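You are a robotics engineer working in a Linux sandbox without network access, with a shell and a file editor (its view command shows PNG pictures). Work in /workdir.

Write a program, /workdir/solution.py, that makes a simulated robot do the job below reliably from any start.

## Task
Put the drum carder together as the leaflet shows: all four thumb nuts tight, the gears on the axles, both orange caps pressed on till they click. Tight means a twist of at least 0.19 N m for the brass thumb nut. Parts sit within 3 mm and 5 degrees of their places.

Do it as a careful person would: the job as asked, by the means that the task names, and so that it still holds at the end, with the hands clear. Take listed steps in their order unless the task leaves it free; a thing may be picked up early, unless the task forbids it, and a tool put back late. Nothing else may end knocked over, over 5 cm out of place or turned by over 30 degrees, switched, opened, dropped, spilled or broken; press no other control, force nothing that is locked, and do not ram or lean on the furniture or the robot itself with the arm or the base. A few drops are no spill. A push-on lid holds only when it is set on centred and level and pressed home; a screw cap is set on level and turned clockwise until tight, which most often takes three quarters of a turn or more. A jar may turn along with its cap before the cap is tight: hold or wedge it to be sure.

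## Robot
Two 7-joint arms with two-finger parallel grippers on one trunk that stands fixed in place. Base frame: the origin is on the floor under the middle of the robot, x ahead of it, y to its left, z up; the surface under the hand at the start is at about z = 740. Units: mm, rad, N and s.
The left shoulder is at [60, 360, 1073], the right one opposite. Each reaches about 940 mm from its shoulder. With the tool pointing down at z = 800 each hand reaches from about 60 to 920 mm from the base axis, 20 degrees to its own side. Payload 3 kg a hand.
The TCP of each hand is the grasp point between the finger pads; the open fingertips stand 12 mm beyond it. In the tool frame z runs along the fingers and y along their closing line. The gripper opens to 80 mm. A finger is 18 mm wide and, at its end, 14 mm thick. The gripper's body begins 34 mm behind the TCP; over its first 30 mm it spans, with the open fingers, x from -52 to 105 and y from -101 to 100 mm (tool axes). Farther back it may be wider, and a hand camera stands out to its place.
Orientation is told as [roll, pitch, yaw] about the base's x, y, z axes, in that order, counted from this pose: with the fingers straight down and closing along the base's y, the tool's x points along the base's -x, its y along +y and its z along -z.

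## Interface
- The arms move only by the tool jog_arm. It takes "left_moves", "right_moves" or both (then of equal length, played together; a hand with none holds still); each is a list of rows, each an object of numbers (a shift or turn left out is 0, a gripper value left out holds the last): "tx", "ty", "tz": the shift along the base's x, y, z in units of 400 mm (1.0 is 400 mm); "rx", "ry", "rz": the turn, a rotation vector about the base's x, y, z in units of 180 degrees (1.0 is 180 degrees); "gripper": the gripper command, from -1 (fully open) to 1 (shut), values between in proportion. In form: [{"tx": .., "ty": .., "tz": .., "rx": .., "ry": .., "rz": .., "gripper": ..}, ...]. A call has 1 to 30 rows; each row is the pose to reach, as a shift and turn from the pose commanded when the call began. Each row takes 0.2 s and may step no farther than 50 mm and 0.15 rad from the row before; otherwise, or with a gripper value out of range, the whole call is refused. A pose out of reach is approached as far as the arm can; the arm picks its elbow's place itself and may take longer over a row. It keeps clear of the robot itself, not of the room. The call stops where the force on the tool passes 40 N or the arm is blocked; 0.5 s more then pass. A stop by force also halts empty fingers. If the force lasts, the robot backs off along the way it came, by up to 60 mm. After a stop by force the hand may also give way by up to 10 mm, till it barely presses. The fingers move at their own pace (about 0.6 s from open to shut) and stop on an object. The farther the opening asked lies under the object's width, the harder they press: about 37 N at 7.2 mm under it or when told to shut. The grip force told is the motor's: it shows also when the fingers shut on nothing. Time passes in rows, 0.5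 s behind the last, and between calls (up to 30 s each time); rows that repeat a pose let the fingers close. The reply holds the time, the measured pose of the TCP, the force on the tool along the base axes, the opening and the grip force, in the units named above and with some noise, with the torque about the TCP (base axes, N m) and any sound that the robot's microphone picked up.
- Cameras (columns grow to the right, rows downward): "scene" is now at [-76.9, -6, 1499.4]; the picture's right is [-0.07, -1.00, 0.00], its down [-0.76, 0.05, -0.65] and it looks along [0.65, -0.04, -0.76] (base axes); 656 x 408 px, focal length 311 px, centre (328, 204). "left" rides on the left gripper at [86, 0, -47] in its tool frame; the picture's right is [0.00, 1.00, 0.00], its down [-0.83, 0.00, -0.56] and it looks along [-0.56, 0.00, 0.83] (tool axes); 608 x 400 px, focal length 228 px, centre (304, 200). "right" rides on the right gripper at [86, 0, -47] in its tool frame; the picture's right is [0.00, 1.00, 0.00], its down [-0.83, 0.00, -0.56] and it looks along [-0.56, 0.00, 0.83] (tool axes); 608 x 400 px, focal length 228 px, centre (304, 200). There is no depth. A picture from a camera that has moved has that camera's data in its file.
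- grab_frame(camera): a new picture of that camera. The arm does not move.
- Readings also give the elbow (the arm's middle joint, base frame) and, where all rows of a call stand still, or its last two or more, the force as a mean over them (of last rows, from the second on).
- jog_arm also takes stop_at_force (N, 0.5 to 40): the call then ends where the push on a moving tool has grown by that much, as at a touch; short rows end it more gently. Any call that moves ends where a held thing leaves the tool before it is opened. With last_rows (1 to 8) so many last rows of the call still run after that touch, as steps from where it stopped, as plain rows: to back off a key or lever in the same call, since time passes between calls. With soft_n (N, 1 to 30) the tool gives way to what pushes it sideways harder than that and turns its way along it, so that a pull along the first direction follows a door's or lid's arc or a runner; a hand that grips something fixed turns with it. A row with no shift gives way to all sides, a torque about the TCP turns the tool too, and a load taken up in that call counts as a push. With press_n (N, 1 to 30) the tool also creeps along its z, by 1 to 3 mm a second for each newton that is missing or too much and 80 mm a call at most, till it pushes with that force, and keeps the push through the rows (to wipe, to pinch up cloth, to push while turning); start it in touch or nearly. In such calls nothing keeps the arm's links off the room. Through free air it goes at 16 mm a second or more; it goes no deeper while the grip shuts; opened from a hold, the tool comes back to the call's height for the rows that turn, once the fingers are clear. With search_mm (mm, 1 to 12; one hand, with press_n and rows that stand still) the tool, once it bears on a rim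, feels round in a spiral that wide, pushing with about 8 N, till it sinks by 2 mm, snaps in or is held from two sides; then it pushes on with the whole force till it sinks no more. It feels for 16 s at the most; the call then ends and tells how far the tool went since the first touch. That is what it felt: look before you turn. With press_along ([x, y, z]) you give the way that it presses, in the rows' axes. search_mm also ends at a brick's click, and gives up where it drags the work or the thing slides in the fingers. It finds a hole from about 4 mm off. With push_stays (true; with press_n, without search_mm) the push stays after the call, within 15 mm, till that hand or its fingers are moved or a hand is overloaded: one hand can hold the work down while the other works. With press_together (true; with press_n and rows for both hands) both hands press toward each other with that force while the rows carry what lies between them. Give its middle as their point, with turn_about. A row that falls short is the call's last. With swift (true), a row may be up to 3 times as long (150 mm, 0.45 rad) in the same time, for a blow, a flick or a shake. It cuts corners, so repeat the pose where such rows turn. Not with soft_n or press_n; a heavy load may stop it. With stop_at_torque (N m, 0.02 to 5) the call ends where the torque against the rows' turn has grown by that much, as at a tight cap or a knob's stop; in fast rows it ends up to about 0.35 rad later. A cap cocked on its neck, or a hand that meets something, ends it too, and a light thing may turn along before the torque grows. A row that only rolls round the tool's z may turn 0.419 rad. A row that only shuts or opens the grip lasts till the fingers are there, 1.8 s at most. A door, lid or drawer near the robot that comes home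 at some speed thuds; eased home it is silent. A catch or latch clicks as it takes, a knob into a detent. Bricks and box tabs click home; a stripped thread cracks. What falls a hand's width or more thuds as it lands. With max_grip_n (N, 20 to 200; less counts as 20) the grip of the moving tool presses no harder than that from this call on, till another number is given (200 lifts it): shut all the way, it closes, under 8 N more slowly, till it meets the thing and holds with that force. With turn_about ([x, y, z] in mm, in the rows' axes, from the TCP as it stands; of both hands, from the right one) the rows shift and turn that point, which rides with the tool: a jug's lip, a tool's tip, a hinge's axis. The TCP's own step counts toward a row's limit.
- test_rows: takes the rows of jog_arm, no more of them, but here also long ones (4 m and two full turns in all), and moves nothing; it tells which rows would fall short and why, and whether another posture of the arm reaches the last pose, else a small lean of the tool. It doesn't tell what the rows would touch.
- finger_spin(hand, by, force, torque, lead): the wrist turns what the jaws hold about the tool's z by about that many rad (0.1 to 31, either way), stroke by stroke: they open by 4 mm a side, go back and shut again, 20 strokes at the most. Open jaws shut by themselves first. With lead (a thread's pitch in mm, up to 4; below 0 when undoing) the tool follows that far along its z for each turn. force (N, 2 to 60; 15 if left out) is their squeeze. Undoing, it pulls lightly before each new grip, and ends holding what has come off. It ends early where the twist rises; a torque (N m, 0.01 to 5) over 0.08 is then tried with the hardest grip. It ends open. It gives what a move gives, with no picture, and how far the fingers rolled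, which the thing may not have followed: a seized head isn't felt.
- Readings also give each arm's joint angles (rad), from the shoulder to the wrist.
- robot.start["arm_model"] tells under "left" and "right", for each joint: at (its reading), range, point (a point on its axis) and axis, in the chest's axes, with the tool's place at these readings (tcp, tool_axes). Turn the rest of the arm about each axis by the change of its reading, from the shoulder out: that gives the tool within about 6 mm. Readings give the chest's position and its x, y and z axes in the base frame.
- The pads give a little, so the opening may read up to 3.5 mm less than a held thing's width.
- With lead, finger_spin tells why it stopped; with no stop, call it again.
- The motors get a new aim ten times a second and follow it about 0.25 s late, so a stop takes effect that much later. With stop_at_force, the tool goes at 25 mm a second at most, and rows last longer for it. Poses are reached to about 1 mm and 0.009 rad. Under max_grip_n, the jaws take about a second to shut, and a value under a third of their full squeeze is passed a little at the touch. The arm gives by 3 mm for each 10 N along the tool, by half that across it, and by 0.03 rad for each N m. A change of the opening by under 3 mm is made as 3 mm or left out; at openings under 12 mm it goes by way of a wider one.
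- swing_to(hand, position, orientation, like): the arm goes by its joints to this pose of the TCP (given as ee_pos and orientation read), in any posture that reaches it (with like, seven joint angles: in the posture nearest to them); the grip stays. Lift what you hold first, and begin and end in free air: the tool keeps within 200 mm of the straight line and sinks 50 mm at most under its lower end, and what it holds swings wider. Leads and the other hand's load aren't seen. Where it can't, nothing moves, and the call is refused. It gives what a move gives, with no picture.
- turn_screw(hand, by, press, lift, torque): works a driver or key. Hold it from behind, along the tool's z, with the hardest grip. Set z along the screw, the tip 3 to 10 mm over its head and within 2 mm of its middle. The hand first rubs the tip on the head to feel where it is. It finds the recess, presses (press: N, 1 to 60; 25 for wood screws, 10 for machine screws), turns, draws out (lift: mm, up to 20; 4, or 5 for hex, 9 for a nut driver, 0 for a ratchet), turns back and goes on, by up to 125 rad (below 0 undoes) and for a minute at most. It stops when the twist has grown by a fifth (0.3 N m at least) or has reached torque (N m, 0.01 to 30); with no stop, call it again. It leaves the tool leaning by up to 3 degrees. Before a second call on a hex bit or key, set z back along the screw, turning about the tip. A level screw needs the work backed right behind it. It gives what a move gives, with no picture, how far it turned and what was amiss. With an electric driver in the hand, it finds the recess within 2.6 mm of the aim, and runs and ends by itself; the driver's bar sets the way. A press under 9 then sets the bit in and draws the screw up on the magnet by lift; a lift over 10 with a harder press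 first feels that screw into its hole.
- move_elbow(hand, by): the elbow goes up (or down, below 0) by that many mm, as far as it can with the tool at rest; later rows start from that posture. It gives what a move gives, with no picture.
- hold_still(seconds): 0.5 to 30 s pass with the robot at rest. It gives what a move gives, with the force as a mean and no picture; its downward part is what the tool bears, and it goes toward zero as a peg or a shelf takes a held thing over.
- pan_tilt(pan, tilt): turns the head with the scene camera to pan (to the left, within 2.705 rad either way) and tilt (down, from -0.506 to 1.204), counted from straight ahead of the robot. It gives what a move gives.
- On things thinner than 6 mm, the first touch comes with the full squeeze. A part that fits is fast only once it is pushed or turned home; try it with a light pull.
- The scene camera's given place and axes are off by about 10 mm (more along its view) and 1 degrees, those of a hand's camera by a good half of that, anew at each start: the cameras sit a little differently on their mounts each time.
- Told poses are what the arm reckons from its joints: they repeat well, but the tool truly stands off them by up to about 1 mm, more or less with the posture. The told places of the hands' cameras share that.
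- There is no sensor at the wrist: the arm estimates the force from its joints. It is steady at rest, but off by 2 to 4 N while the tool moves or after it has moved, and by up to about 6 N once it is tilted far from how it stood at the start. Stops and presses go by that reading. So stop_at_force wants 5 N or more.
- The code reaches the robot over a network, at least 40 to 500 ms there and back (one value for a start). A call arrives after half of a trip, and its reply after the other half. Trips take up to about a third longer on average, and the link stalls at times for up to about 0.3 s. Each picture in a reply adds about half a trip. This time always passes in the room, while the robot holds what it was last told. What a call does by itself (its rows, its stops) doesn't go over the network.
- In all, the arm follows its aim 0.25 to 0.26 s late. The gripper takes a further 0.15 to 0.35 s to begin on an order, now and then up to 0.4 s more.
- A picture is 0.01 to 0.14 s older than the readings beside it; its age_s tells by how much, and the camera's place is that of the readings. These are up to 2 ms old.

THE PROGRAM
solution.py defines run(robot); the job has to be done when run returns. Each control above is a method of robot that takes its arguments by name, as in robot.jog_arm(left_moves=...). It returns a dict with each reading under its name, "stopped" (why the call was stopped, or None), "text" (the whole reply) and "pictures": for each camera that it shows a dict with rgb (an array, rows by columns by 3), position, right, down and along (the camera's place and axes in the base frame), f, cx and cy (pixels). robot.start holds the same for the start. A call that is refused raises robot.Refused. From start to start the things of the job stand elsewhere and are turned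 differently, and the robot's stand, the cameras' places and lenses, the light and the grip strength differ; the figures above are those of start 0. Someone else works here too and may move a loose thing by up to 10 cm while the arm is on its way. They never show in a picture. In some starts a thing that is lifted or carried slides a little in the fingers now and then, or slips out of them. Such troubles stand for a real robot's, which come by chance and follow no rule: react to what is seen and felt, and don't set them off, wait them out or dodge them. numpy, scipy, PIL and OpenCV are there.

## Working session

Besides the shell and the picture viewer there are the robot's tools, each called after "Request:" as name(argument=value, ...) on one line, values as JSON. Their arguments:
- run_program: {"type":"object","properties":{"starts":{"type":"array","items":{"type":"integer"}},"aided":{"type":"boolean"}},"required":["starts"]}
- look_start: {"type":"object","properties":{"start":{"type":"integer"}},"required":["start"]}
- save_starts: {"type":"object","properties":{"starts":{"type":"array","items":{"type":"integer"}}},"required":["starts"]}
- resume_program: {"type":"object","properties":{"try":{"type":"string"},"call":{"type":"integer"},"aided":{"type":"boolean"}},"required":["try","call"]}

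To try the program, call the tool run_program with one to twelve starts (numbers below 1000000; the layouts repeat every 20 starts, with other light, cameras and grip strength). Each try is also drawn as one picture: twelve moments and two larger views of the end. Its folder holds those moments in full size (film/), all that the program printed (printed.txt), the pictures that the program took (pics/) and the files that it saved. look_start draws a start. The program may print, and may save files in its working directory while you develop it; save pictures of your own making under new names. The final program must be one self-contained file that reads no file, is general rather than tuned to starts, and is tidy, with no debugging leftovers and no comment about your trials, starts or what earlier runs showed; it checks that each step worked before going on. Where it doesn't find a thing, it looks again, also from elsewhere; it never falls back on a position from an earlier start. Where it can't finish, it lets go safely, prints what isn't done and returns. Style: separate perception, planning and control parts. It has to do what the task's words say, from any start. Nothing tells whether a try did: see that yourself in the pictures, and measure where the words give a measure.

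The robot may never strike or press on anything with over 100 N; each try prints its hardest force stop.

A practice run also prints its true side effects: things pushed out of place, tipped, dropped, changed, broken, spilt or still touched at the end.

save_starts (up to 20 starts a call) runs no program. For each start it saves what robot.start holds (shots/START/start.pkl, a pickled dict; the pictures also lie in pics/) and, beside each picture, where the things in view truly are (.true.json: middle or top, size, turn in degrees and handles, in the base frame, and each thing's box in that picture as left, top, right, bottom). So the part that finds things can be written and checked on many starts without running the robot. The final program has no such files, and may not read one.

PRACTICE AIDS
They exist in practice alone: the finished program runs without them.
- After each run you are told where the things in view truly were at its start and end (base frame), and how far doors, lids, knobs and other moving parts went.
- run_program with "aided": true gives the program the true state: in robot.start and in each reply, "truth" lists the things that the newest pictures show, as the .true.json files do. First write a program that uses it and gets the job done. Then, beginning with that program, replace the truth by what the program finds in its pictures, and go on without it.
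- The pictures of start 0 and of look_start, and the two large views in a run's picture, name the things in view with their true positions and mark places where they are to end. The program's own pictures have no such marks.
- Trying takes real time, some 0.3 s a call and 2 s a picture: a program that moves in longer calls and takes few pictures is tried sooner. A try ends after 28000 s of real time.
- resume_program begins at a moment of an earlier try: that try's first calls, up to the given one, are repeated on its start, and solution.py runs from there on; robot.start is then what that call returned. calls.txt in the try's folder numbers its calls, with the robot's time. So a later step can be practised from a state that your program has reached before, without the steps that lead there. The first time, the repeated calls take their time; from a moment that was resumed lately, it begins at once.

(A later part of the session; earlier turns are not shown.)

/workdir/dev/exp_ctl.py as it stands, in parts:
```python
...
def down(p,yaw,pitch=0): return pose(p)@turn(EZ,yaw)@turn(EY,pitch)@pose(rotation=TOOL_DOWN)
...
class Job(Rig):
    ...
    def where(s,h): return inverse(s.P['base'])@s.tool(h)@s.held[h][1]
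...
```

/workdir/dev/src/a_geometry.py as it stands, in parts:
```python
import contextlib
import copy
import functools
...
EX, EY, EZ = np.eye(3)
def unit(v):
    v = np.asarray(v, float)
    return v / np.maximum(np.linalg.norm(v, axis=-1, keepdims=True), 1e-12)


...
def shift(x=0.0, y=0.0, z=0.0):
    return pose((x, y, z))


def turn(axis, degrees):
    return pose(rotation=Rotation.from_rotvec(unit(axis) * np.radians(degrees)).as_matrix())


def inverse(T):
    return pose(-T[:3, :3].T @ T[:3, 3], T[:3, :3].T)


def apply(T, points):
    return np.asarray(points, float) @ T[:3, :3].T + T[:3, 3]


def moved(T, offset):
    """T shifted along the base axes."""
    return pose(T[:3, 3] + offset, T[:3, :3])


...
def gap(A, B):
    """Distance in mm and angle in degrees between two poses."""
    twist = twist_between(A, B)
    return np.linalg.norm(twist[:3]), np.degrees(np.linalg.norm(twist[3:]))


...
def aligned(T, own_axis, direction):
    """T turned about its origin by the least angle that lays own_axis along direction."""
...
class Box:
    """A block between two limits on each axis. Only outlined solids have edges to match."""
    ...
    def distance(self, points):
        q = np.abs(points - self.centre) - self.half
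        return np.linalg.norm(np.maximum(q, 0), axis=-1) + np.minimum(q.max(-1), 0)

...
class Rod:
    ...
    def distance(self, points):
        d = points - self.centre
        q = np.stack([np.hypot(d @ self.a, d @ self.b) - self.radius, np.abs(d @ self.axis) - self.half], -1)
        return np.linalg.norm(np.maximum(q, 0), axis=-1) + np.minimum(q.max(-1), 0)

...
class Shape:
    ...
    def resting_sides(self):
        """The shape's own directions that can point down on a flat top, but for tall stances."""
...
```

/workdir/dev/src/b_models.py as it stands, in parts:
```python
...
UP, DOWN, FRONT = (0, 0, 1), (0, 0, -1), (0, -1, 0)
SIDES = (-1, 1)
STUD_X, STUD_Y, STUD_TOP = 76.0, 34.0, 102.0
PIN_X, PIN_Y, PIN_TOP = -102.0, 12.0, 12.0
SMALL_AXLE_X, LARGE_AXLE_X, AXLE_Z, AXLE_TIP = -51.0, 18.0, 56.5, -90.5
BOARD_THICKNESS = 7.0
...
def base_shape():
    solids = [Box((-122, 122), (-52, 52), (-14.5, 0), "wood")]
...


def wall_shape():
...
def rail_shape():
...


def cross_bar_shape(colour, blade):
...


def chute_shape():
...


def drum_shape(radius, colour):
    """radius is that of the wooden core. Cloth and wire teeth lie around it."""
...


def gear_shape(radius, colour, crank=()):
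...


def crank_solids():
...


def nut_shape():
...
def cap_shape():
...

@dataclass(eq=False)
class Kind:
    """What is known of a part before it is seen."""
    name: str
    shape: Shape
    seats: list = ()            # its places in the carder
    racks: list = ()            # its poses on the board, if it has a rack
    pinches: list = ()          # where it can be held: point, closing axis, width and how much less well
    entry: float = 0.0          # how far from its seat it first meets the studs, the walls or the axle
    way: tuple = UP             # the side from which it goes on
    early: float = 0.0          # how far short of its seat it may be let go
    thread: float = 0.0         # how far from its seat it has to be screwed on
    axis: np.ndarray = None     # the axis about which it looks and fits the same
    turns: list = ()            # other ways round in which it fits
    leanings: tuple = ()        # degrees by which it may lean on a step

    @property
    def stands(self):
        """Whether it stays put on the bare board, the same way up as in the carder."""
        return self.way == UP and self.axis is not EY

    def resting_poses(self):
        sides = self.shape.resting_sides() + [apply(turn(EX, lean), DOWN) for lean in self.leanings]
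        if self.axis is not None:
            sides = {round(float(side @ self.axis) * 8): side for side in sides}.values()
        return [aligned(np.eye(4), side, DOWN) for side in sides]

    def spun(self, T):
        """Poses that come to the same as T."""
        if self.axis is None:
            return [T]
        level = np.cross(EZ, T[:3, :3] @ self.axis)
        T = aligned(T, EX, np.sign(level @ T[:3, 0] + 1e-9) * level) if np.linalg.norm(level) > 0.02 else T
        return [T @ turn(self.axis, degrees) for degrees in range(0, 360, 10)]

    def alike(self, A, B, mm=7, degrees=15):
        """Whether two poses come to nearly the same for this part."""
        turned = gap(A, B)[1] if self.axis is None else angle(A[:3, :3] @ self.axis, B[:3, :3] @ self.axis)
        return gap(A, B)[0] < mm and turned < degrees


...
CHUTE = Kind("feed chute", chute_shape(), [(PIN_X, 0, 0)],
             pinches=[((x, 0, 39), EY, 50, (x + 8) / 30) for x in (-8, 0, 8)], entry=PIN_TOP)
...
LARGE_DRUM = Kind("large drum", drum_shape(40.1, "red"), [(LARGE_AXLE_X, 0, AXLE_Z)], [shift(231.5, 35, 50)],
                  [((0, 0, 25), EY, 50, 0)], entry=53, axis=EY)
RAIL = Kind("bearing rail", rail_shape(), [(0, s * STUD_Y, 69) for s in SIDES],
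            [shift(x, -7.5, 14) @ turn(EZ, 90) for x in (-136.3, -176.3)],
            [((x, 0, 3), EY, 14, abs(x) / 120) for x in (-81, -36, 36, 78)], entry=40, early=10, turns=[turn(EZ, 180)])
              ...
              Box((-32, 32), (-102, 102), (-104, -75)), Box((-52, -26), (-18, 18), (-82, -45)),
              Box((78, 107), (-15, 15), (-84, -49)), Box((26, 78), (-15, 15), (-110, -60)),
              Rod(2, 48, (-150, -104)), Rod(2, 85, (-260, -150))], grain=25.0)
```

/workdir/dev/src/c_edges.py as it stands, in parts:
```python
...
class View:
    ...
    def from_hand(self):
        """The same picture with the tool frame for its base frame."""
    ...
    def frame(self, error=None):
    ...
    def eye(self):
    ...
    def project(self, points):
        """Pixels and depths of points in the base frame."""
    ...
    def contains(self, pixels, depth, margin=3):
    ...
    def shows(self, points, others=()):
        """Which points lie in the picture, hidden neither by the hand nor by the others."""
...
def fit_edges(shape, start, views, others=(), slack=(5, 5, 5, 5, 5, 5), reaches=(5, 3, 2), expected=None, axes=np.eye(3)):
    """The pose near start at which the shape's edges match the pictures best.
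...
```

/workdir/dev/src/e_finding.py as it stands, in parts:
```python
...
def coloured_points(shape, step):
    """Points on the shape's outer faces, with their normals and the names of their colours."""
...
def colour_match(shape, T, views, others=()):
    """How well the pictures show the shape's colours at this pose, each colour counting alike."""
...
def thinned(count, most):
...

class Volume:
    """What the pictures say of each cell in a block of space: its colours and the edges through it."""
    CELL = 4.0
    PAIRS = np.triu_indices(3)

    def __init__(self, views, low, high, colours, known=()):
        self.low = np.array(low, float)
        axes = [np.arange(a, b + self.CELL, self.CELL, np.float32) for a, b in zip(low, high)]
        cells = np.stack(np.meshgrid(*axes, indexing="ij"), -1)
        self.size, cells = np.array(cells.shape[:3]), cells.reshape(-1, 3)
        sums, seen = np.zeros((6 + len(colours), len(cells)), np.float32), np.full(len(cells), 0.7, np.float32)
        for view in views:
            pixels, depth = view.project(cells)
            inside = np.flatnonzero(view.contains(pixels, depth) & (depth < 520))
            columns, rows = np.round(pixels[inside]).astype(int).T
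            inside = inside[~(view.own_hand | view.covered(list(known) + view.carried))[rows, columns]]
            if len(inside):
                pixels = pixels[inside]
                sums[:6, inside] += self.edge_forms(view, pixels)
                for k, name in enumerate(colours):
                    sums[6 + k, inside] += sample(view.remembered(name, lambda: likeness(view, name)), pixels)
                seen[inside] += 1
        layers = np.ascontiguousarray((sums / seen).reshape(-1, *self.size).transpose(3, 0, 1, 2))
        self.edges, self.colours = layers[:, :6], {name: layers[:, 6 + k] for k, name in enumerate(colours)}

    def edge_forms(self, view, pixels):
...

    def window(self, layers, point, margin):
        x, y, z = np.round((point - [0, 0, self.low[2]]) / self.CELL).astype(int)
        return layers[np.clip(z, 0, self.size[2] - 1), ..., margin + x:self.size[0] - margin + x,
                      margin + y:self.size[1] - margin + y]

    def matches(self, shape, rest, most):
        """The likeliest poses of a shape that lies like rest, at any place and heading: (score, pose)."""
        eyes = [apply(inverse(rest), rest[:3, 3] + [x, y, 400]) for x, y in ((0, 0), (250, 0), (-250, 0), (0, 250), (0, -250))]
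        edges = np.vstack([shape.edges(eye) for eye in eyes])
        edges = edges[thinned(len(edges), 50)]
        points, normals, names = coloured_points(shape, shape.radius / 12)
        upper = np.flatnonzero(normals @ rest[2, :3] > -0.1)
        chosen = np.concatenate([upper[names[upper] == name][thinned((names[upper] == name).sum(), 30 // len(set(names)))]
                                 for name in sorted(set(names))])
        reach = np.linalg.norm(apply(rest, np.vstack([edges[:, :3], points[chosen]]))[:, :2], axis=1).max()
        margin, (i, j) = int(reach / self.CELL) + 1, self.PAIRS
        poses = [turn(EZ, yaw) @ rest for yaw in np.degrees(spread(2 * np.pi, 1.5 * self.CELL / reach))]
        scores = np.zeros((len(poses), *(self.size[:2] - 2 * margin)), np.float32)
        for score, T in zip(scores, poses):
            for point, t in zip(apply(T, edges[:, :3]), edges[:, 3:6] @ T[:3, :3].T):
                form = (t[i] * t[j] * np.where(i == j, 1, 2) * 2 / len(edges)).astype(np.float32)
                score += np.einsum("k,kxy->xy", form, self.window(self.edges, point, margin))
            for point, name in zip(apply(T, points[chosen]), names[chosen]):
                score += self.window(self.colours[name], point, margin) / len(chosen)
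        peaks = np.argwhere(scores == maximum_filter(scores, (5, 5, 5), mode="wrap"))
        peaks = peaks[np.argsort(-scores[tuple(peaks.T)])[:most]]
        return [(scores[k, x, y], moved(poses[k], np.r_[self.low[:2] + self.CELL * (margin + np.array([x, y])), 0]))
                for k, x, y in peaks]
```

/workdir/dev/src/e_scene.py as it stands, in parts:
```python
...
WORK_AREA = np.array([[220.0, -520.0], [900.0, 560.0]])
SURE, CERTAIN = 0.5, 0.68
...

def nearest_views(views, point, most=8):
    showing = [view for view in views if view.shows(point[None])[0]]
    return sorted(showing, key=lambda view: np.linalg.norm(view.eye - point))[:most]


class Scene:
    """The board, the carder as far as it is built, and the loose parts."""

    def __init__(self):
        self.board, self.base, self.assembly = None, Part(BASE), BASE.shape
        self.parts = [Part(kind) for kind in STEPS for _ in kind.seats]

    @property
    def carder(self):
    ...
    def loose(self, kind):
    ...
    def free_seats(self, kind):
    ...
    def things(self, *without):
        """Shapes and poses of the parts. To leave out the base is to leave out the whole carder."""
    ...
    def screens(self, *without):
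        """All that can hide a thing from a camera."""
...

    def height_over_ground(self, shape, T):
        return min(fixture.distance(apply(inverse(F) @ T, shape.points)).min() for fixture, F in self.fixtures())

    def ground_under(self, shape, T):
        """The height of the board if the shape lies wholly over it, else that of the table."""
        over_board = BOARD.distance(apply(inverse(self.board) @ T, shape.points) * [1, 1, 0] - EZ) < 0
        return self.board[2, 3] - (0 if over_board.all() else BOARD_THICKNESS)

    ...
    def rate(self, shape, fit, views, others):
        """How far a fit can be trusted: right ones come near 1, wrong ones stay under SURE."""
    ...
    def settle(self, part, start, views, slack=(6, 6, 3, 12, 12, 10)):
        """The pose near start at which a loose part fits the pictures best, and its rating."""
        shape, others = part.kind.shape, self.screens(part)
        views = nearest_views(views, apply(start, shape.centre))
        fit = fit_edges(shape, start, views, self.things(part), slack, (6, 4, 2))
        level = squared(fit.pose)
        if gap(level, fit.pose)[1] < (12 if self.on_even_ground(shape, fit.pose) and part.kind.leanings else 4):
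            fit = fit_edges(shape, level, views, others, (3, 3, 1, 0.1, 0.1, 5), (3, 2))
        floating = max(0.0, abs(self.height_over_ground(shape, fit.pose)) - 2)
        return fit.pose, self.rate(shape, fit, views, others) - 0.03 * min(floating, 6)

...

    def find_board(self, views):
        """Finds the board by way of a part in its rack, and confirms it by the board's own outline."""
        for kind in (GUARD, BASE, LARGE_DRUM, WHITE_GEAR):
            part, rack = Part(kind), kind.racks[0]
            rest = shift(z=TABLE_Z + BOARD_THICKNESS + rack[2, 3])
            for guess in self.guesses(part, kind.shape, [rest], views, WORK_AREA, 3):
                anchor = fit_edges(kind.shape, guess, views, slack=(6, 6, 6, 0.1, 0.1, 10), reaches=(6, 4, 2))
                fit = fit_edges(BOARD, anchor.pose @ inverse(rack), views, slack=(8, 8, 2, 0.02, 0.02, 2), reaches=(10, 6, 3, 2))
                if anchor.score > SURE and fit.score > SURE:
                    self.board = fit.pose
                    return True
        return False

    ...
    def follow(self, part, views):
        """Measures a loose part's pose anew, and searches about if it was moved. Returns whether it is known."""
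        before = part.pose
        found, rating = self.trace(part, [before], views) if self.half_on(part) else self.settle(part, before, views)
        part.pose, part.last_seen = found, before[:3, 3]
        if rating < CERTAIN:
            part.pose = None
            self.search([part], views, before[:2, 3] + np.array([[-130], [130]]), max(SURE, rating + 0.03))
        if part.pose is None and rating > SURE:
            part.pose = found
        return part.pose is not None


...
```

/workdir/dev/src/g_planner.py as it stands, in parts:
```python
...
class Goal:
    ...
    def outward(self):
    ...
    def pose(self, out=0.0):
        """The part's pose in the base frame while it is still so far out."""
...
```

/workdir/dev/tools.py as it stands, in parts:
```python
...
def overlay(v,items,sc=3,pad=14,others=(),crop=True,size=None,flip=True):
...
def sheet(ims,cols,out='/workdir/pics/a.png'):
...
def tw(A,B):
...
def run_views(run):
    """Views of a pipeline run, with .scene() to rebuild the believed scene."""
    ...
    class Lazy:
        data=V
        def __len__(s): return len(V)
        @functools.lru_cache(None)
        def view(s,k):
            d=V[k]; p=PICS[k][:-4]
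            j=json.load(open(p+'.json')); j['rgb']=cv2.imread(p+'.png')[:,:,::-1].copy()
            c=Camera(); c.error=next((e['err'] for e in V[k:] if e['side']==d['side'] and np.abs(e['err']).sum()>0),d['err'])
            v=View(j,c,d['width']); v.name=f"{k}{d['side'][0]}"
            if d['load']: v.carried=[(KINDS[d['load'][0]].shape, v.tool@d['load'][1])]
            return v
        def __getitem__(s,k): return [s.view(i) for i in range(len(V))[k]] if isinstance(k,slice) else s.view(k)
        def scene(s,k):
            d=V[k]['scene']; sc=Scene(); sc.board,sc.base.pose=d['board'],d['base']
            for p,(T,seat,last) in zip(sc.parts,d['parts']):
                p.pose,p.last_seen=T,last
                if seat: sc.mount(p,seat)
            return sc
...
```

```bash
cd /workdir/dev; cat > t.py <<'EOF'
from tools import *
ims=[]
for run,call,kind,n in (('027_start200',172,LARGE_DRUM,2),('027_start203',211,LARGE_DRUM,3),('027_start201',368,RAIL,2),('027_start203',256,RAIL,2),('027_start203',142,CHUTE,2)):
    V=run_views(run); k=max(i for i,d in enumerate(V.data) if d['call']<=call); vs=V[k-n+1:k+1]; sc=V.scene(k-n+1)
    p=min(sc.loose(kind),key=lambda p:p.pose[:3,3]@sc.board[:3,0])
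    T,r=sc.settle(p,p.pose,vs); f=fit_edges(kind.shape,T,vs,sc.screens(p),reaches=(2,),slack=(.1,)*6)
    print(run,kind.name,[V.data[i]['call'] for i in range(k-n+1,k+1)],'r%.2f'%r,tw(p.pose,T),'score %.2f'%f.score,f.count,'col %.2f'%colour_match(kind.shape,T,vs,sc.screens(p)),'h %.1f'%sc.height_over_ground(kind.shape,T), 'near',len(nearest_views(vs,apply(T,kind.shape.centre))))
    ims+=[overlay(v,[(kind.shape,T)],crop=False,sc=0.75,others=sc.screens(p)) for v in vs]
sheet(ims,4)
EOF
python3 t.py
```

```text
027_start200 large drum [170, 172] r0.68 [ 1.34  0.   -1.94  0.09  0.28  0.02] score 0.73 522 col 0.61 h -3.1 near 2
027_start203 large drum [207, 209, 211] r0.71 [-0.85  0.07  0.55 -4.24 -0.41 -0.72] score 0.78 748 col 0.81 h -3.5 near 3
027_start201 bearing rail [366, 368] r0.00 [ 0.    0.    0.   -0.03  0.04 -0.  ] score 0.87 148 col 0.95 h -0.5 near 0
027_start203 bearing rail [254, 256] r0.00 [ 0.    0.    0.   -0.1  -0.15  0.  ] score 0.90 147 col 0.99 h -0.3 near 0
027_start203 feed chute [140, 142] r0.64 [-0.3   0.08  0.54  0.64  1.19 -0.03] score 0.82 245 col 0.72 h 19.4 near 2
```

View /workdir/pics/a.png

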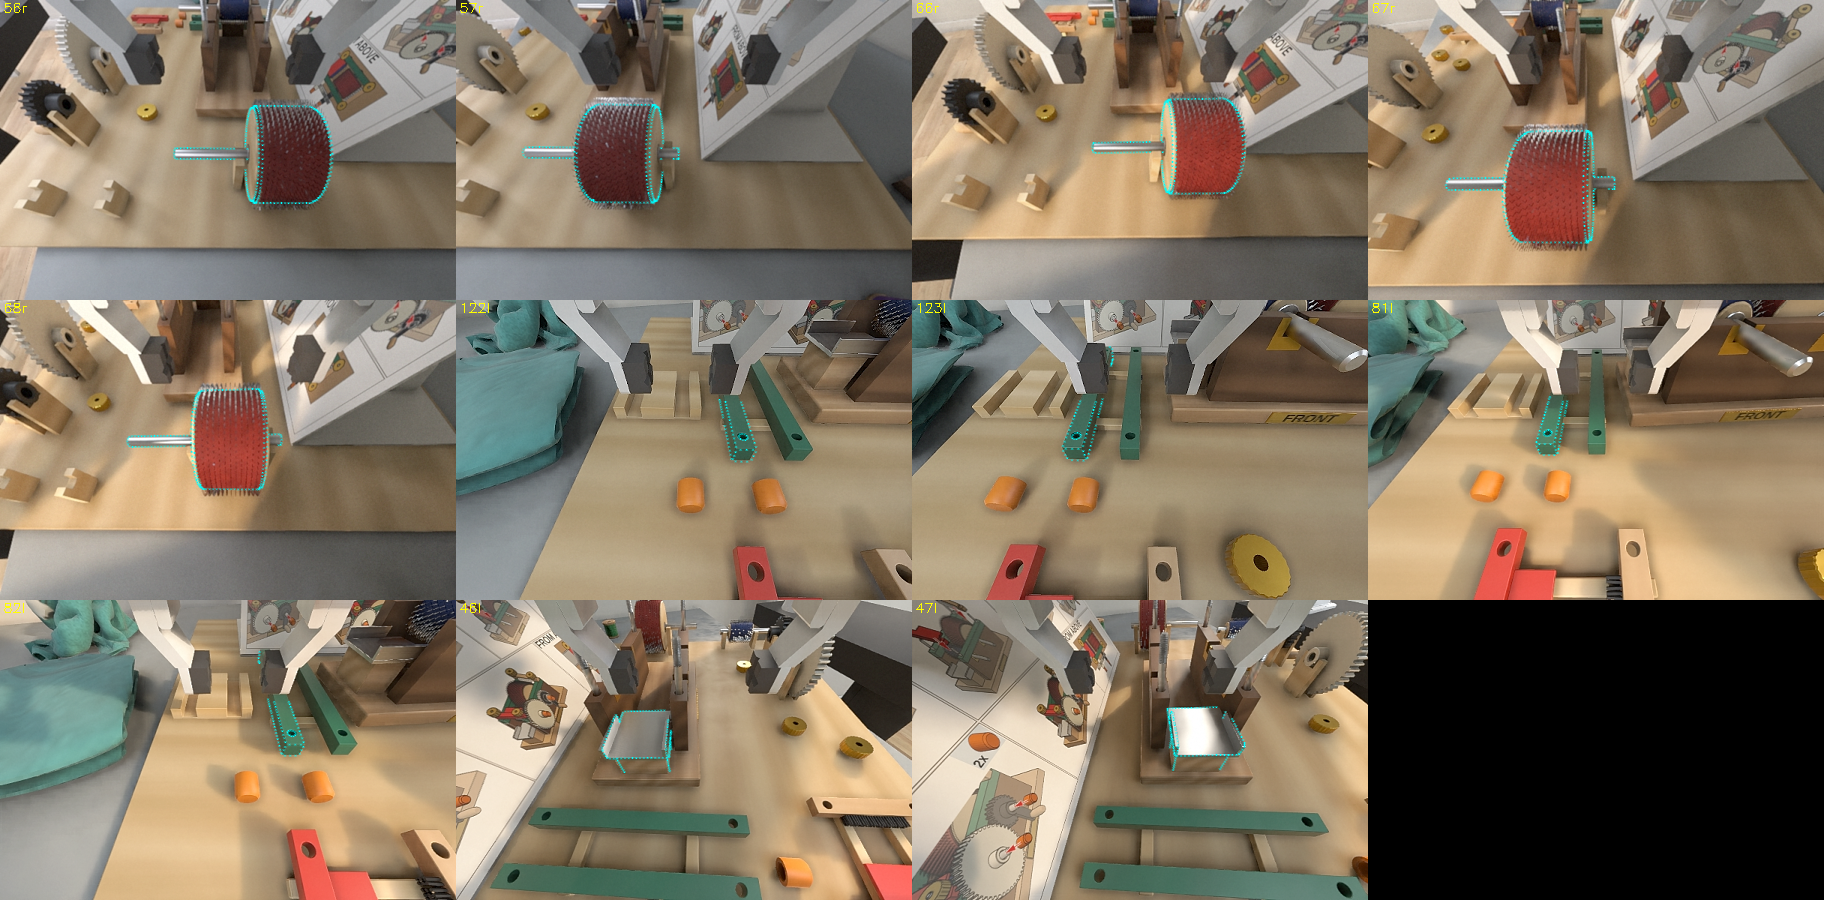

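```bash
cd /workdir/dev; cp -r src src_027; cat > ed.py <<'EOF'
import sys
def edit(path, *pairs):
    s=open('/workdir/dev/'+path).read()
    for a,b in zip(pairs[::2],pairs[1::2]):
        if isinstance(a,tuple):   # (start, end): replace from start up to (not including) end
            assert s.count(a[0])==1,('start',s.count(a[0]),a[0]); i=s.index(a[0]); j=len(s) if a[1] is None else s.index(a[1],i+1); s=s[:i]+b+s[j:]
        else:
            assert s.count(a)==1,(s.count(a),a); s=s.replace(a,b)
    open('/workdir/dev/'+path,'w').write(s)
EOF
python3 - <<'EOF'
from ed import edit
edit('src/b_models.py',
('@dataclass(eq=False)\nclass Kind:','@functools.lru_cache(None)\ndef finger_shape'),
'''@dataclass(eq=False)
class Kind:
    """What is known of a part before it is seen."""
    name: str
    shape: Shape
    seats: list = ()            # its places in the carder
    racks: list = ()            # its poses on the board, if it has a rack
    pinches: list = ()          # where it can be held: point, closing axis, width and how much less well
    odd_pinches: list = ()      # further ones, good only for setting it right when it lies awry
    stances: list = ()          # its own directions that can point down when it is set on the bare board
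    entry: float = 0.0          # how far from its seat it first meets the studs, the walls or the axle
    way: tuple = UP             # the side from which it goes on
    early: float = 0.0          # how far short of its seat it may be let go
    thread: float = 0.0         # how far from its seat it has to be screwed on
    axis: np.ndarray = None     # the axis about which it looks and fits the same
    twins: list = ()            # other ways round in which it looks the same
    turns: list = ()            # other ways round in which it fits
    leanings: tuple = ()        # degrees by which it may lean on a step

    def resting_poses(self):
        sides = self.shape.resting_sides() + [apply(turn(EX, lean), DOWN) for lean in self.leanings]
        if self.axis is not None:
            sides = {round(float(side @ self.axis) * 8): side for side in sides}.values()
        return [self.standing(side) for side in sides]

    def standing(self, side):
        """The pose in which the part stands on the plane z = 0 with one of its own directions down."""
        T = aligned(np.eye(4), np.array(side, float), DOWN)
        return moved(T, -EZ * apply(T, self.shape.points)[:, 2].min())

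    def spun(self, T):
        """Poses that come to the same as T."""
        if self.axis is None:
            return [T]
        level = np.cross(EZ, T[:3, :3] @ self.axis)
        T = aligned(T, EX, np.sign(level @ T[:3, 0] + 1e-9) * level) if np.linalg.norm(level) > 0.02 else T
        return [T @ turn(self.axis, degrees) for degrees in range(0, 360, 10)]

    def nearest(self, T, reference):
        """Of the poses that look the same as T, the one that is turned least from the reference."""
        poses = [T @ twin for twin in [np.eye(4), *self.twins]]
        if self.axis is not None:
            poses = [pose(P[:3, 3], aligned(reference, self.axis, P[:3, :3] @ self.axis)[:3, :3]) for P in poses]
        return min(poses, key=lambda P: gap(P, reference)[1])

    def alike(self, A, B, mm=7, degrees=15):
        """Whether two poses come to nearly the same for this part."""
        return gap(A, B)[0] < mm and gap(A, self.nearest(B, A))[1] < degrees


HALF_TURNS = [turn(axis, 180) for axis in (EX, EY, EZ)]
BAR_PINCHES = [((0, s * 36, 0), EX, 14, 0) for s in SIDES]
AXLE_PINCHES = [((0, y, 0), EX, 9.4, 0) for y in (-55, 36)]

BASE = Kind("base", base_shape(), racks=[shift(19.5, 0, 20)])
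WALL = Kind("side wall", wall_shape(), [(0, s * STUD_Y, 31) for s in SIDES],
            racks=[shift(x, -7.5, 34) @ turn(EZ, 90) for x in (-221.5, -267.5)],
            pinches=[((x, 0, 21), EY, 14, abs(x) / 60) for x in (0, -25, 40)],
            odd_pinches=([((x, s * 2.5, 0), EZ, 62, 0) for x in (-66, -25, 40, 66) for s in SIDES]
                         + [((s * 64, 0, 20), EY, 14, 0) for s in SIDES]),
            stances=[DOWN, EX, -EX], entry=STUD_TOP)
CHUTE = Kind("feed chute", chute_shape(), [(PIN_X, 0, 0)],
             pinches=[((x, 0, 39), EY, 50, (x + 8) / 30) for x in (-8, 0, 8)],
             odd_pinches=[((0, 0, z), EY, 44, 0) for z in (8, 20)] + [((0, s * 14, 8), EX, 28, 0) for s in SIDES],
             stances=[DOWN, unit((-32.5, 0, -6))], entry=PIN_TOP)
SMALL_DRUM = Kind("small drum", drum_shape(14.1, "blue"), [(SMALL_AXLE_X, 0, AXLE_Z)], racks=[shift(261, -149, 30)],
                  pinches=[((0, 0, 0), EX, 40.2, 0)], odd_pinches=AXLE_PINCHES, entry=27, axis=EY)
LARGE_DRUM = Kind("large drum", drum_shape(40.1, "red"), [(LARGE_AXLE_X, 0, AXLE_Z)], racks=[shift(231.5, 35, 50)],
                  pinches=[((0, 0, 25), EY, 50, 0)], odd_pinches=AXLE_PINCHES, entry=53, axis=EY)
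RAIL = Kind("bearing rail", rail_shape(), [(0, s * STUD_Y, 69) for s in SIDES],
            racks=[shift(x, -7.5, 14) @ turn(EZ, 90) for x in (-136.3, -176.3)],
            pinches=[((s * 36, 0, 3), EY, 14, 0) for s in SIDES],
            odd_pinches=([((x, s * 2.5, 0), EZ, 14, 0) for x in (-64, 64) for s in SIDES]
                         + [((x, 0, 2.5), EY, 14, 0) for x in (-64, 0, 64)]),
            stances=[DOWN, EX, -EX], entry=40, early=16, twins=HALF_TURNS, turns=[turn(EZ, 180)])
GUARD = Kind("drum guard", cross_bar_shape("red", Box((7, 28), (-25, 25), (-5, 0), "red")), [(-STUD_X, 0, 81)],
             racks=[shift(-186, -198.5, 12)], pinches=BAR_PINCHES, odd_pinches=[((21, 0, -2.5), EY, 50, 0)],
             stances=[DOWN, -EX], entry=26, early=4)
BRUSH = Kind("brush bar", cross_bar_shape("wood", Box((-14, -7), (-23, 23), (-4, 3), "black")), [(STUD_X, 0, 81)],
             racks=[shift(-118, -198.5, 12)], pinches=BAR_PINCHES,
             odd_pinches=[((x, s * 34, 0), EZ, 10, 0) for x in (-2.5, 2.5) for s in SIDES],
             stances=[DOWN, EY, -EY], entry=26, early=4)
NUT = Kind("thumb nut", nut_shape(), [(sx * STUD_X, sy * STUD_Y, 93) for sx in SIDES for sy in SIDES],
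           pinches=[((0, 0, 2.3), EY, 25, 0)], odd_pinches=[((0, 0, z), EY, 25, 0) for z in (0, 4.5)],
           stances=[DOWN, EX], entry=16, thread=7, axis=EZ, leanings=(22, 50))
BLACK_GEAR = Kind("crank gear", gear_shape(23.6, "black", crank_solids()), [(LARGE_AXLE_X, -59, AXLE_Z)],
                  racks=[shift(171, -198, 52.3)],
                  pinches=[((0, 0, 0), apply(turn(EY, degrees), EX), 47.2, 0) for degrees in range(0, 180, 12)],
                  entry=49, way=FRONT, turns=[turn(EY, degrees) for degrees in range(12, 360, 12)])
WHITE_GEAR = Kind("white gear", gear_shape(44.8, "white"), [(SMALL_AXLE_X, -59, AXLE_Z)], racks=[shift(71, -198, 52.3)],
                  pinches=[((0, 0, 34), EY, 10.2, 0)], odd_pinches=[((0, s * 13, 0), EX, 21.6, 0) for s in SIDES],
                  stances=[DOWN], entry=49, way=FRONT, early=26, axis=EY, twins=[turn(EZ, 180)], turns=[turn(EZ, 180)])
CAP = Kind("axle cap", cap_shape(), [(x, -85.5, AXLE_Z) for x in (SMALL_AXLE_X, LARGE_AXLE_X)],
           racks=[shift(x, -124.5, 8.3) for x in (-164.8, -214.8)],
           pinches=[((0, y, 0), EX, 16.6, -y / 20) for y in (-1, -4)], odd_pinches=[((0, 3, 0), EX, 16.6, 0)],
           stances=[DOWN], entry=13, way=FRONT, axis=EY)
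STEPS = [WALL, CHUTE, SMALL_DRUM, LARGE_DRUM, RAIL, GUARD, BRUSH, NUT, BLACK_GEAR, WHITE_GEAR, CAP]


''',
'Box((78, 107), (-15, 15), (-84, -49)), Box((26, 78), (-15, 15), (-110, -60)),','Box((77, 108), (-18, 18), (-84, -48)), Box((26, 77), (-17, 17), (-110, -60)),')

edit('src/e_finding.py',
'''        layers = np.ascontiguousarray((sums / seen).reshape(-1, *self.size).transpose(3, 0, 1, 2))
        self.edges, self.colours = layers[:, :6], {name: layers[:, 6 + k] for k, name in enumerate(colours)}
''','''        self.layers = np.ascontiguousarray((sums / seen).reshape(-1, *self.size).transpose(3, 0, 1, 2))
        self.channel = {name: 6 + k for k, name in enumerate(colours)}
''',
'''    def window(self, layers, point, margin):
        x, y, z = np.round((point - [0, 0, self.low[2]]) / self.CELL).astype(int)
        return layers[np.clip(z, 0, self.size[2] - 1), ..., margin + x:self.size[0] - margin + x,
                      margin + y:self.size[1] - margin + y]
''','''    def form_of(self, tangents):
        i, j = self.PAIRS
        return (tangents[..., i] * tangents[..., j] * np.where(i == j, 1, 2)).astype(np.float32)

    def window(self, channel, point, margin):
        x, y, z = np.round((point - [0, 0, self.low[2]]) / self.CELL).astype(int)
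        return self.layers[np.clip(z, 0, self.size[2] - 1), channel, margin + x:self.size[0] - margin + x,
                           margin + y:self.size[1] - margin + y]
''',
'''        points, normals, names = coloured_points(shape, shape.radius / 12)
        upper = np.flatnonzero(normals @ rest[2, :3] > -0.1)
        chosen = np.concatenate([upper[names[upper] == name][thinned((names[upper] == name).sum(), 30 // len(set(names)))]
                                 for name in sorted(set(names))])
''','''        points, normals, names = coloured_points(shape, shape.radius / 12)
        chosen = even_choice(names, normals @ rest[2, :3] > -0.1, 30)
''',
'margin, (i, j) = int(reach / self.CELL) + 1, self.PAIRS','margin = int(reach / self.CELL) + 1',
('            for point, t in zip(apply(T, edges[:, :3])','        peaks = np.argwhere'),
'''            for point, form in zip(apply(T, edges[:, :3]), self.form_of(edges[:, 3:6] @ T[:3, :3].T)):
                score += np.einsum("k,kxy->xy", form * (2 / len(edges)), self.window(slice(6), point, margin))
            for point, name in zip(apply(T, points[chosen]), names[chosen]):
                score += self.window(self.channel[name], point, margin) / len(chosen)
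''',
'''class Volume:''','''def even_choice(names, allowed, most):
    """Indices of allowed points, as many of each colour."""
    groups = [np.flatnonzero(allowed & (names == name)) for name in sorted(set(names))]
    return np.concatenate([group[thinned(len(group), most // len(groups))] for group in groups])


class Volume:''',
'''                for k, x, y in peaks]
''','''                for k, x, y in peaks]

    def judge(self, shape):
        """A function that scores the shape at many rotations and places of its centre, seen from above."""
        eyes = [shape.centre + 400 * unit(corner) for corner in itertools.product(SIDES, repeat=3)]
        edges = np.vstack([shape.edges(eye) for eye in eyes])
        edges = edges[thinned(len(edges), 80)].astype(np.float32)
        points, normals, names = coloured_points(shape, shape.radius / 12)
        chosen = even_choice(names, names != "", 48)
        channels = [self.channel[name] for name in names[chosen]]

        def scores(rotations, centres):
            def turned(vectors):
                return np.asarray(vectors, np.float32) @ rotations.transpose(0, 2, 1)

            def cells(own_points):
                places = (turned(own_points - shape.centre) + (centres - self.low)[:, None]) / self.CELL
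                return np.moveaxis(np.clip(np.round(places).astype(int), 0, self.size - 1), -1, 0)

            def upper_mean(values, outward):
                upper = rotations[:, 2] @ outward.T > -0.2
                return (values * upper).sum(1) / (upper.sum(1) + 1)

            x, y, z = cells(edges[:, :3])
            along = (self.layers[z, :6, x, y] * self.form_of(turned(edges[:, 3:6]))).sum(-1)
            x, y, z = cells(points[chosen])
            return 2 * upper_mean(along, edges[:, 6:9]) + upper_mean(self.layers[z, channels, x, y], normals[chosen])

        return scores

    def tumbles(self, shape, ground):
        """The likeliest poses of a shape that may lie any way round, by narrowing down random ones: (score, pose)."""
        random, scores = np.random.default_rng(0), self.judge(shape)
        corners = shape.points[ConvexHull(shape.points).vertices] - shape.centre
        corners = corners[thinned(len(corners), 40)]

        def best(rotations, centres, most, most_together):
            centres[:, 2] = np.maximum(centres[:, 2], ground - (rotations[:, 2] @ corners.T).min(1))
            score = np.concatenate([scores(rotations[k:k + 4000].astype(np.float32), centres[k:k + 4000])
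                                    for k in range(0, len(centres), 4000)])
            kept, crowd = [], collections.Counter()
            for k in np.argsort(-score)[:40 * most]:
                place = tuple(centres[k] // 20)
                crowd[place] += 1
                kept += [k] * (crowd[place] <= most_together and len(kept) < most)
            return rotations[kept], centres[kept], score[kept]

        count = self.size.prod() // 3
        rotations, centres, score = best(Rotation.random(count, random_state=0).as_matrix(),
                                         self.low + random.random((count, 3)) * self.size * self.CELL, 1500, 60)
        for radians, mm in zip((1.5, 1.0, 0.5, 0.3, 0.2, 0.12, 0.08, 0.05, 0.03), np.geomspace(8, 1, 9)):
            parents = np.tile(np.arange(len(centres)), 20)
            sway = random.normal(size=(2, len(parents), 3)) * (np.arange(len(parents)) >= len(centres))[:, None]
            rotations, centres, score = best(Rotation.from_rotvec(radians * sway[0]).as_matrix() @ rotations[parents],
                                             centres[parents] + mm * sway[1], 800, 60)
        return [(s, pose(centre - R @ shape.centre, R)) for s, R, centre in zip(score, rotations, centres)]
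''')
edit('src/a_geometry.py','import contextlib\n','import collections\nimport contextlib\n')

edit('src/e_scene.py',
('def nearest_views(','class Scene:'),'''def nearest_views(views, shape, T, most=8):
    points = apply(T, shape.points[thinned(len(shape.points), 40)])
    showing = [view for view in views if view.shows(points).mean() > 0.2]
    return sorted(showing, key=lambda view: np.linalg.norm(view.eye - points.mean(0)))[:most]


def unlike(kind, matches, most):
    """The poses of the best matches, leaving out each that is like a better one."""
    chosen = []
    for _, T in sorted(matches, key=lambda match: -match[0]):
        if len(chosen) < most and not any(kind.alike(T, other) for other in chosen):
            chosen.append(T)
    return chosen


''',
('    def height_over_ground(','    def ground_under('),'''    def floating(self, part, T):
        """How far a part at this pose is from all that could bear it."""
        return min(shape.distance(apply(inverse(P) @ T, part.kind.shape.points)).min() for shape, P in self.screens(part))

''',
'views = nearest_views(views, apply(start, shape.centre))','views = nearest_views(views, shape, start)',
('        floating = max(0.0','    def find_board('),'''        return fit.pose, self.rate(shape, fit, views, others) - 0.03 * np.clip(self.floating(part, fit.pose) - 3, 0, 5)

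    def volume(self, part, shape, views, area, heights):
        return Volume(views, np.r_[area[0] - shape.radius, min(heights)], np.r_[area[1] + shape.radius, max(heights)],
                      {solid.colour for solid in shape.solids} - {None}, self.things(part))

    def guesses(self, part, shape, rests, views, area, most):
        """Likely poses of a shape in an area, out of the given poses of rest."""
        volume = self.volume(part, shape, views, area, np.concatenate([apply(rest, shape.points)[:, 2] for rest in rests]))
        return unlike(part.kind, [match for rest in rests for match in volume.matches(shape, rest, most)], most)

    def likely_poses(self, part, views, area, most):
        """Poses in which a part may lie flat on the table or the board, in a rack or in a seat."""
        kind, top = part.kind, self.board[2, 3]
        rests = [moved(rest, EZ * ground) for rest in kind.resting_poses() for ground in (top - BOARD_THICKNESS, top)]
        rests += [pose(EZ * (top + rack[2, 3])) for rack in kind.racks[:1]]
        seats = [self.carder @ shift(*seat) for seat in self.free_seats(kind) if self.mounted]
        return self.guesses(part, kind.shape, rests, views, area, most) + seats

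    def odd_poses(self, part, views, area):
        """Poses in which a part may lie tilted, or on top of other things."""
        shape, ground = part.kind.shape, self.board[2, 3] - BOARD_THICKNESS
        matches = self.volume(part, shape, views, area, (ground, ground + 150)).tumbles(shape, ground)
        flips = [shift(*shape.centre) @ flip @ shift(*-shape.centre) for flip in HALF_TURNS]
        poses = [(-k, T @ flip) for k, T in enumerate(unlike(part.kind, matches, 8)) for flip in [np.eye(4)] + flips]
        return unlike(part.kind, poses, 24)

    def search(self, parts, views, area=WORK_AREA, least=SURE, thorough=False):
        """Looks for lost parts of one kind all over an area. Sets the poses of those that are found."""
        first, kind, lost = parts[0], parts[0].kind, list(parts)
        fits = [self.settle(first, T, views) for T in self.likely_poses(first, views, area, 6 + 6 * len(parts))]
        if thorough:
            fits += [self.settle(first, T, views) for T in self.odd_poses(first, views, area)]
        for T, rating in sorted(fits, key=lambda fit: -fit[1]):
            centre = apply(T, kind.shape.centre)
            if lost and rating > least and all(shape.distance(apply(inverse(P), centre)) > 2 for shape, P in self.things()):
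                lost.pop().pose = kind.nearest(T, self.board)
        return not lost

''',
('        part.pose, part.last_seen = found, before[:3, 3]',None),'''        part.pose, part.last_seen = None, before[:3, 3]
        if rating < CERTAIN:
            self.search([part], views, before[:2, 3] + np.array([[-130], [130]]), max(SURE, rating + 0.08))
        if part.pose is not None or rating > SURE:
            part.pose = part.kind.nearest(found if part.pose is None else part.pose, before)
        return part.pose is not None


def seen_in_hand(shape, starts, views):
    """The best fit of a held shape, in the tool frame. It can slide and pivot between the pads only."""
    views = [view.from_hand() for view in views]
    return max((fit_edges(shape, T, views, slack=(4, 0.05, 4, 0.05, 5, 0.05), reaches=(8, 4, 2)) for T in starts),
               key=lambda fit: fit.score * (fit.count >= 15 * len(views)))


def slide_in_hand(kind, expected, earlier, views):
    """How a held part has slid since an earlier picture, as a motion in the tool frame, or None if it has not."""
    shape = kind.shape
    then, now = seen_in_hand(shape, [expected], [earlier]), seen_in_hand(shape, [expected], views)
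    if now.score < max(SURE, then.score - 0.15):
        slides = [*itertools.product((-6, 0, 6), (-6, 0, 6, 12), (-20, -10, 0, 10, 20)),
                  *itertools.product((0,), (0, 6), range(-85, 90, 10))]
        starts = [shift(x, 0, z) @ turn(EY, degrees) @ then.pose for x, z, degrees in slides]
        now = seen_in_hand(shape, [now.pose, seen_in_hand(shape, starts, views[-1:]).pose], views)
    again = seen_in_hand(shape, [now.pose], [earlier])
    before = again.pose if again.score > then.score - 0.05 else then.pose
    after, view = kind.nearest(now.pose, before), earlier.from_hand()
    (pixels, depth), (new_pixels, _) = (view.project(apply(T, shape.points)) for T in (before, after))
    shifted = np.linalg.norm(new_pixels - pixels, axis=1)[view.contains(pixels, depth)]
    return after @ inverse(before) if now.score > SURE and len(shifted) and np.median(shifted) > 1.8 else None
''')
EOF
cat > t.py <<'EOF'
from tools import *
import time
V=run_views('027_start202'); vs=V[20:24]; sc=V.scene(20); p=[p for p in sc.loose(WALL) if p.pose is None][0]
area=p.last_seen[:2]+np.array([[-200],[200]]); t=time.time()
G=sc.odd_poses(p,vs,area); print(time.time()-t,len(G))
F=[sc.settle(p,T,vs) for T in G]; print(time.time()-t)
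for (T,r),g in zip(F,G): print('%.2f'%r,tw(np.eye(4),inverse(sc.board)@T),np.array(gap(g,T)))
T=max(F,key=lambda f:f[1])[0]
sheet([overlay(v,[(WALL.shape,T)],size=(450,300)) for v in vs],4)
EOF
OMP_NUM_THREADS=1 python3 t.py
```

```text
11.679829835891724 16
13.003315925598145
0.82 [-295.84    2.96   29.36  -82.3    85.43  -71.43] [1.84 1.55]
0.81 [-295.91    2.95   29.42   47.96  -65.2   -78.05] [1.89 1.5 ]
0.92 [-295.92    2.9    29.46  -64.68  -47.58   74.54] [1.93 1.55]
0.82 [-295.85    2.97   29.32   80.58   77.63   49.5 ] [1.79 1.52]
0.62 [-297.25    3.7    27.55   76.47   74.04   52.86] [6.18 2.08]
0.65 [-297.14    3.69   27.8   -68.34  -51.21   72.95] [6.38 1.51]
0.63 [-297.08    3.61   27.47   52.12  -69.2   -75.63] [6.31 1.88]
0.62 [-297.33    3.6    27.58  -78.36   80.84  -74.22] [6.17 2.05]
0.55 [-296.37   10.99   24.47   72.43   71.77   54.12] [3.23 7.62]
0.57 [-296.24   11.03   24.44  -72.73  -53.84   72.06] [3.29 7.18]
0.58 [-295.88   10.68   25.11   52.51  -71.09  -74.14] [4.05 4.92]
0.56 [-296.45   10.78   24.35  -76.33   76.79  -77.56] [3.25 7.75]
0.70 [-296.36    0.04   30.17  -81.92   85.6   -70.87] [4.57 3.35]
0.70 [-296.37    0.37   30.15   48.31  -64.86  -78.38] [4.72 3.27]
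0.92 [-295.92    2.9    29.47  -64.68  -47.58   74.54] [6.85 3.42]
0.69 [-296.37    0.04   30.1    81.     77.55   49.98] [4.61 3.29]
```

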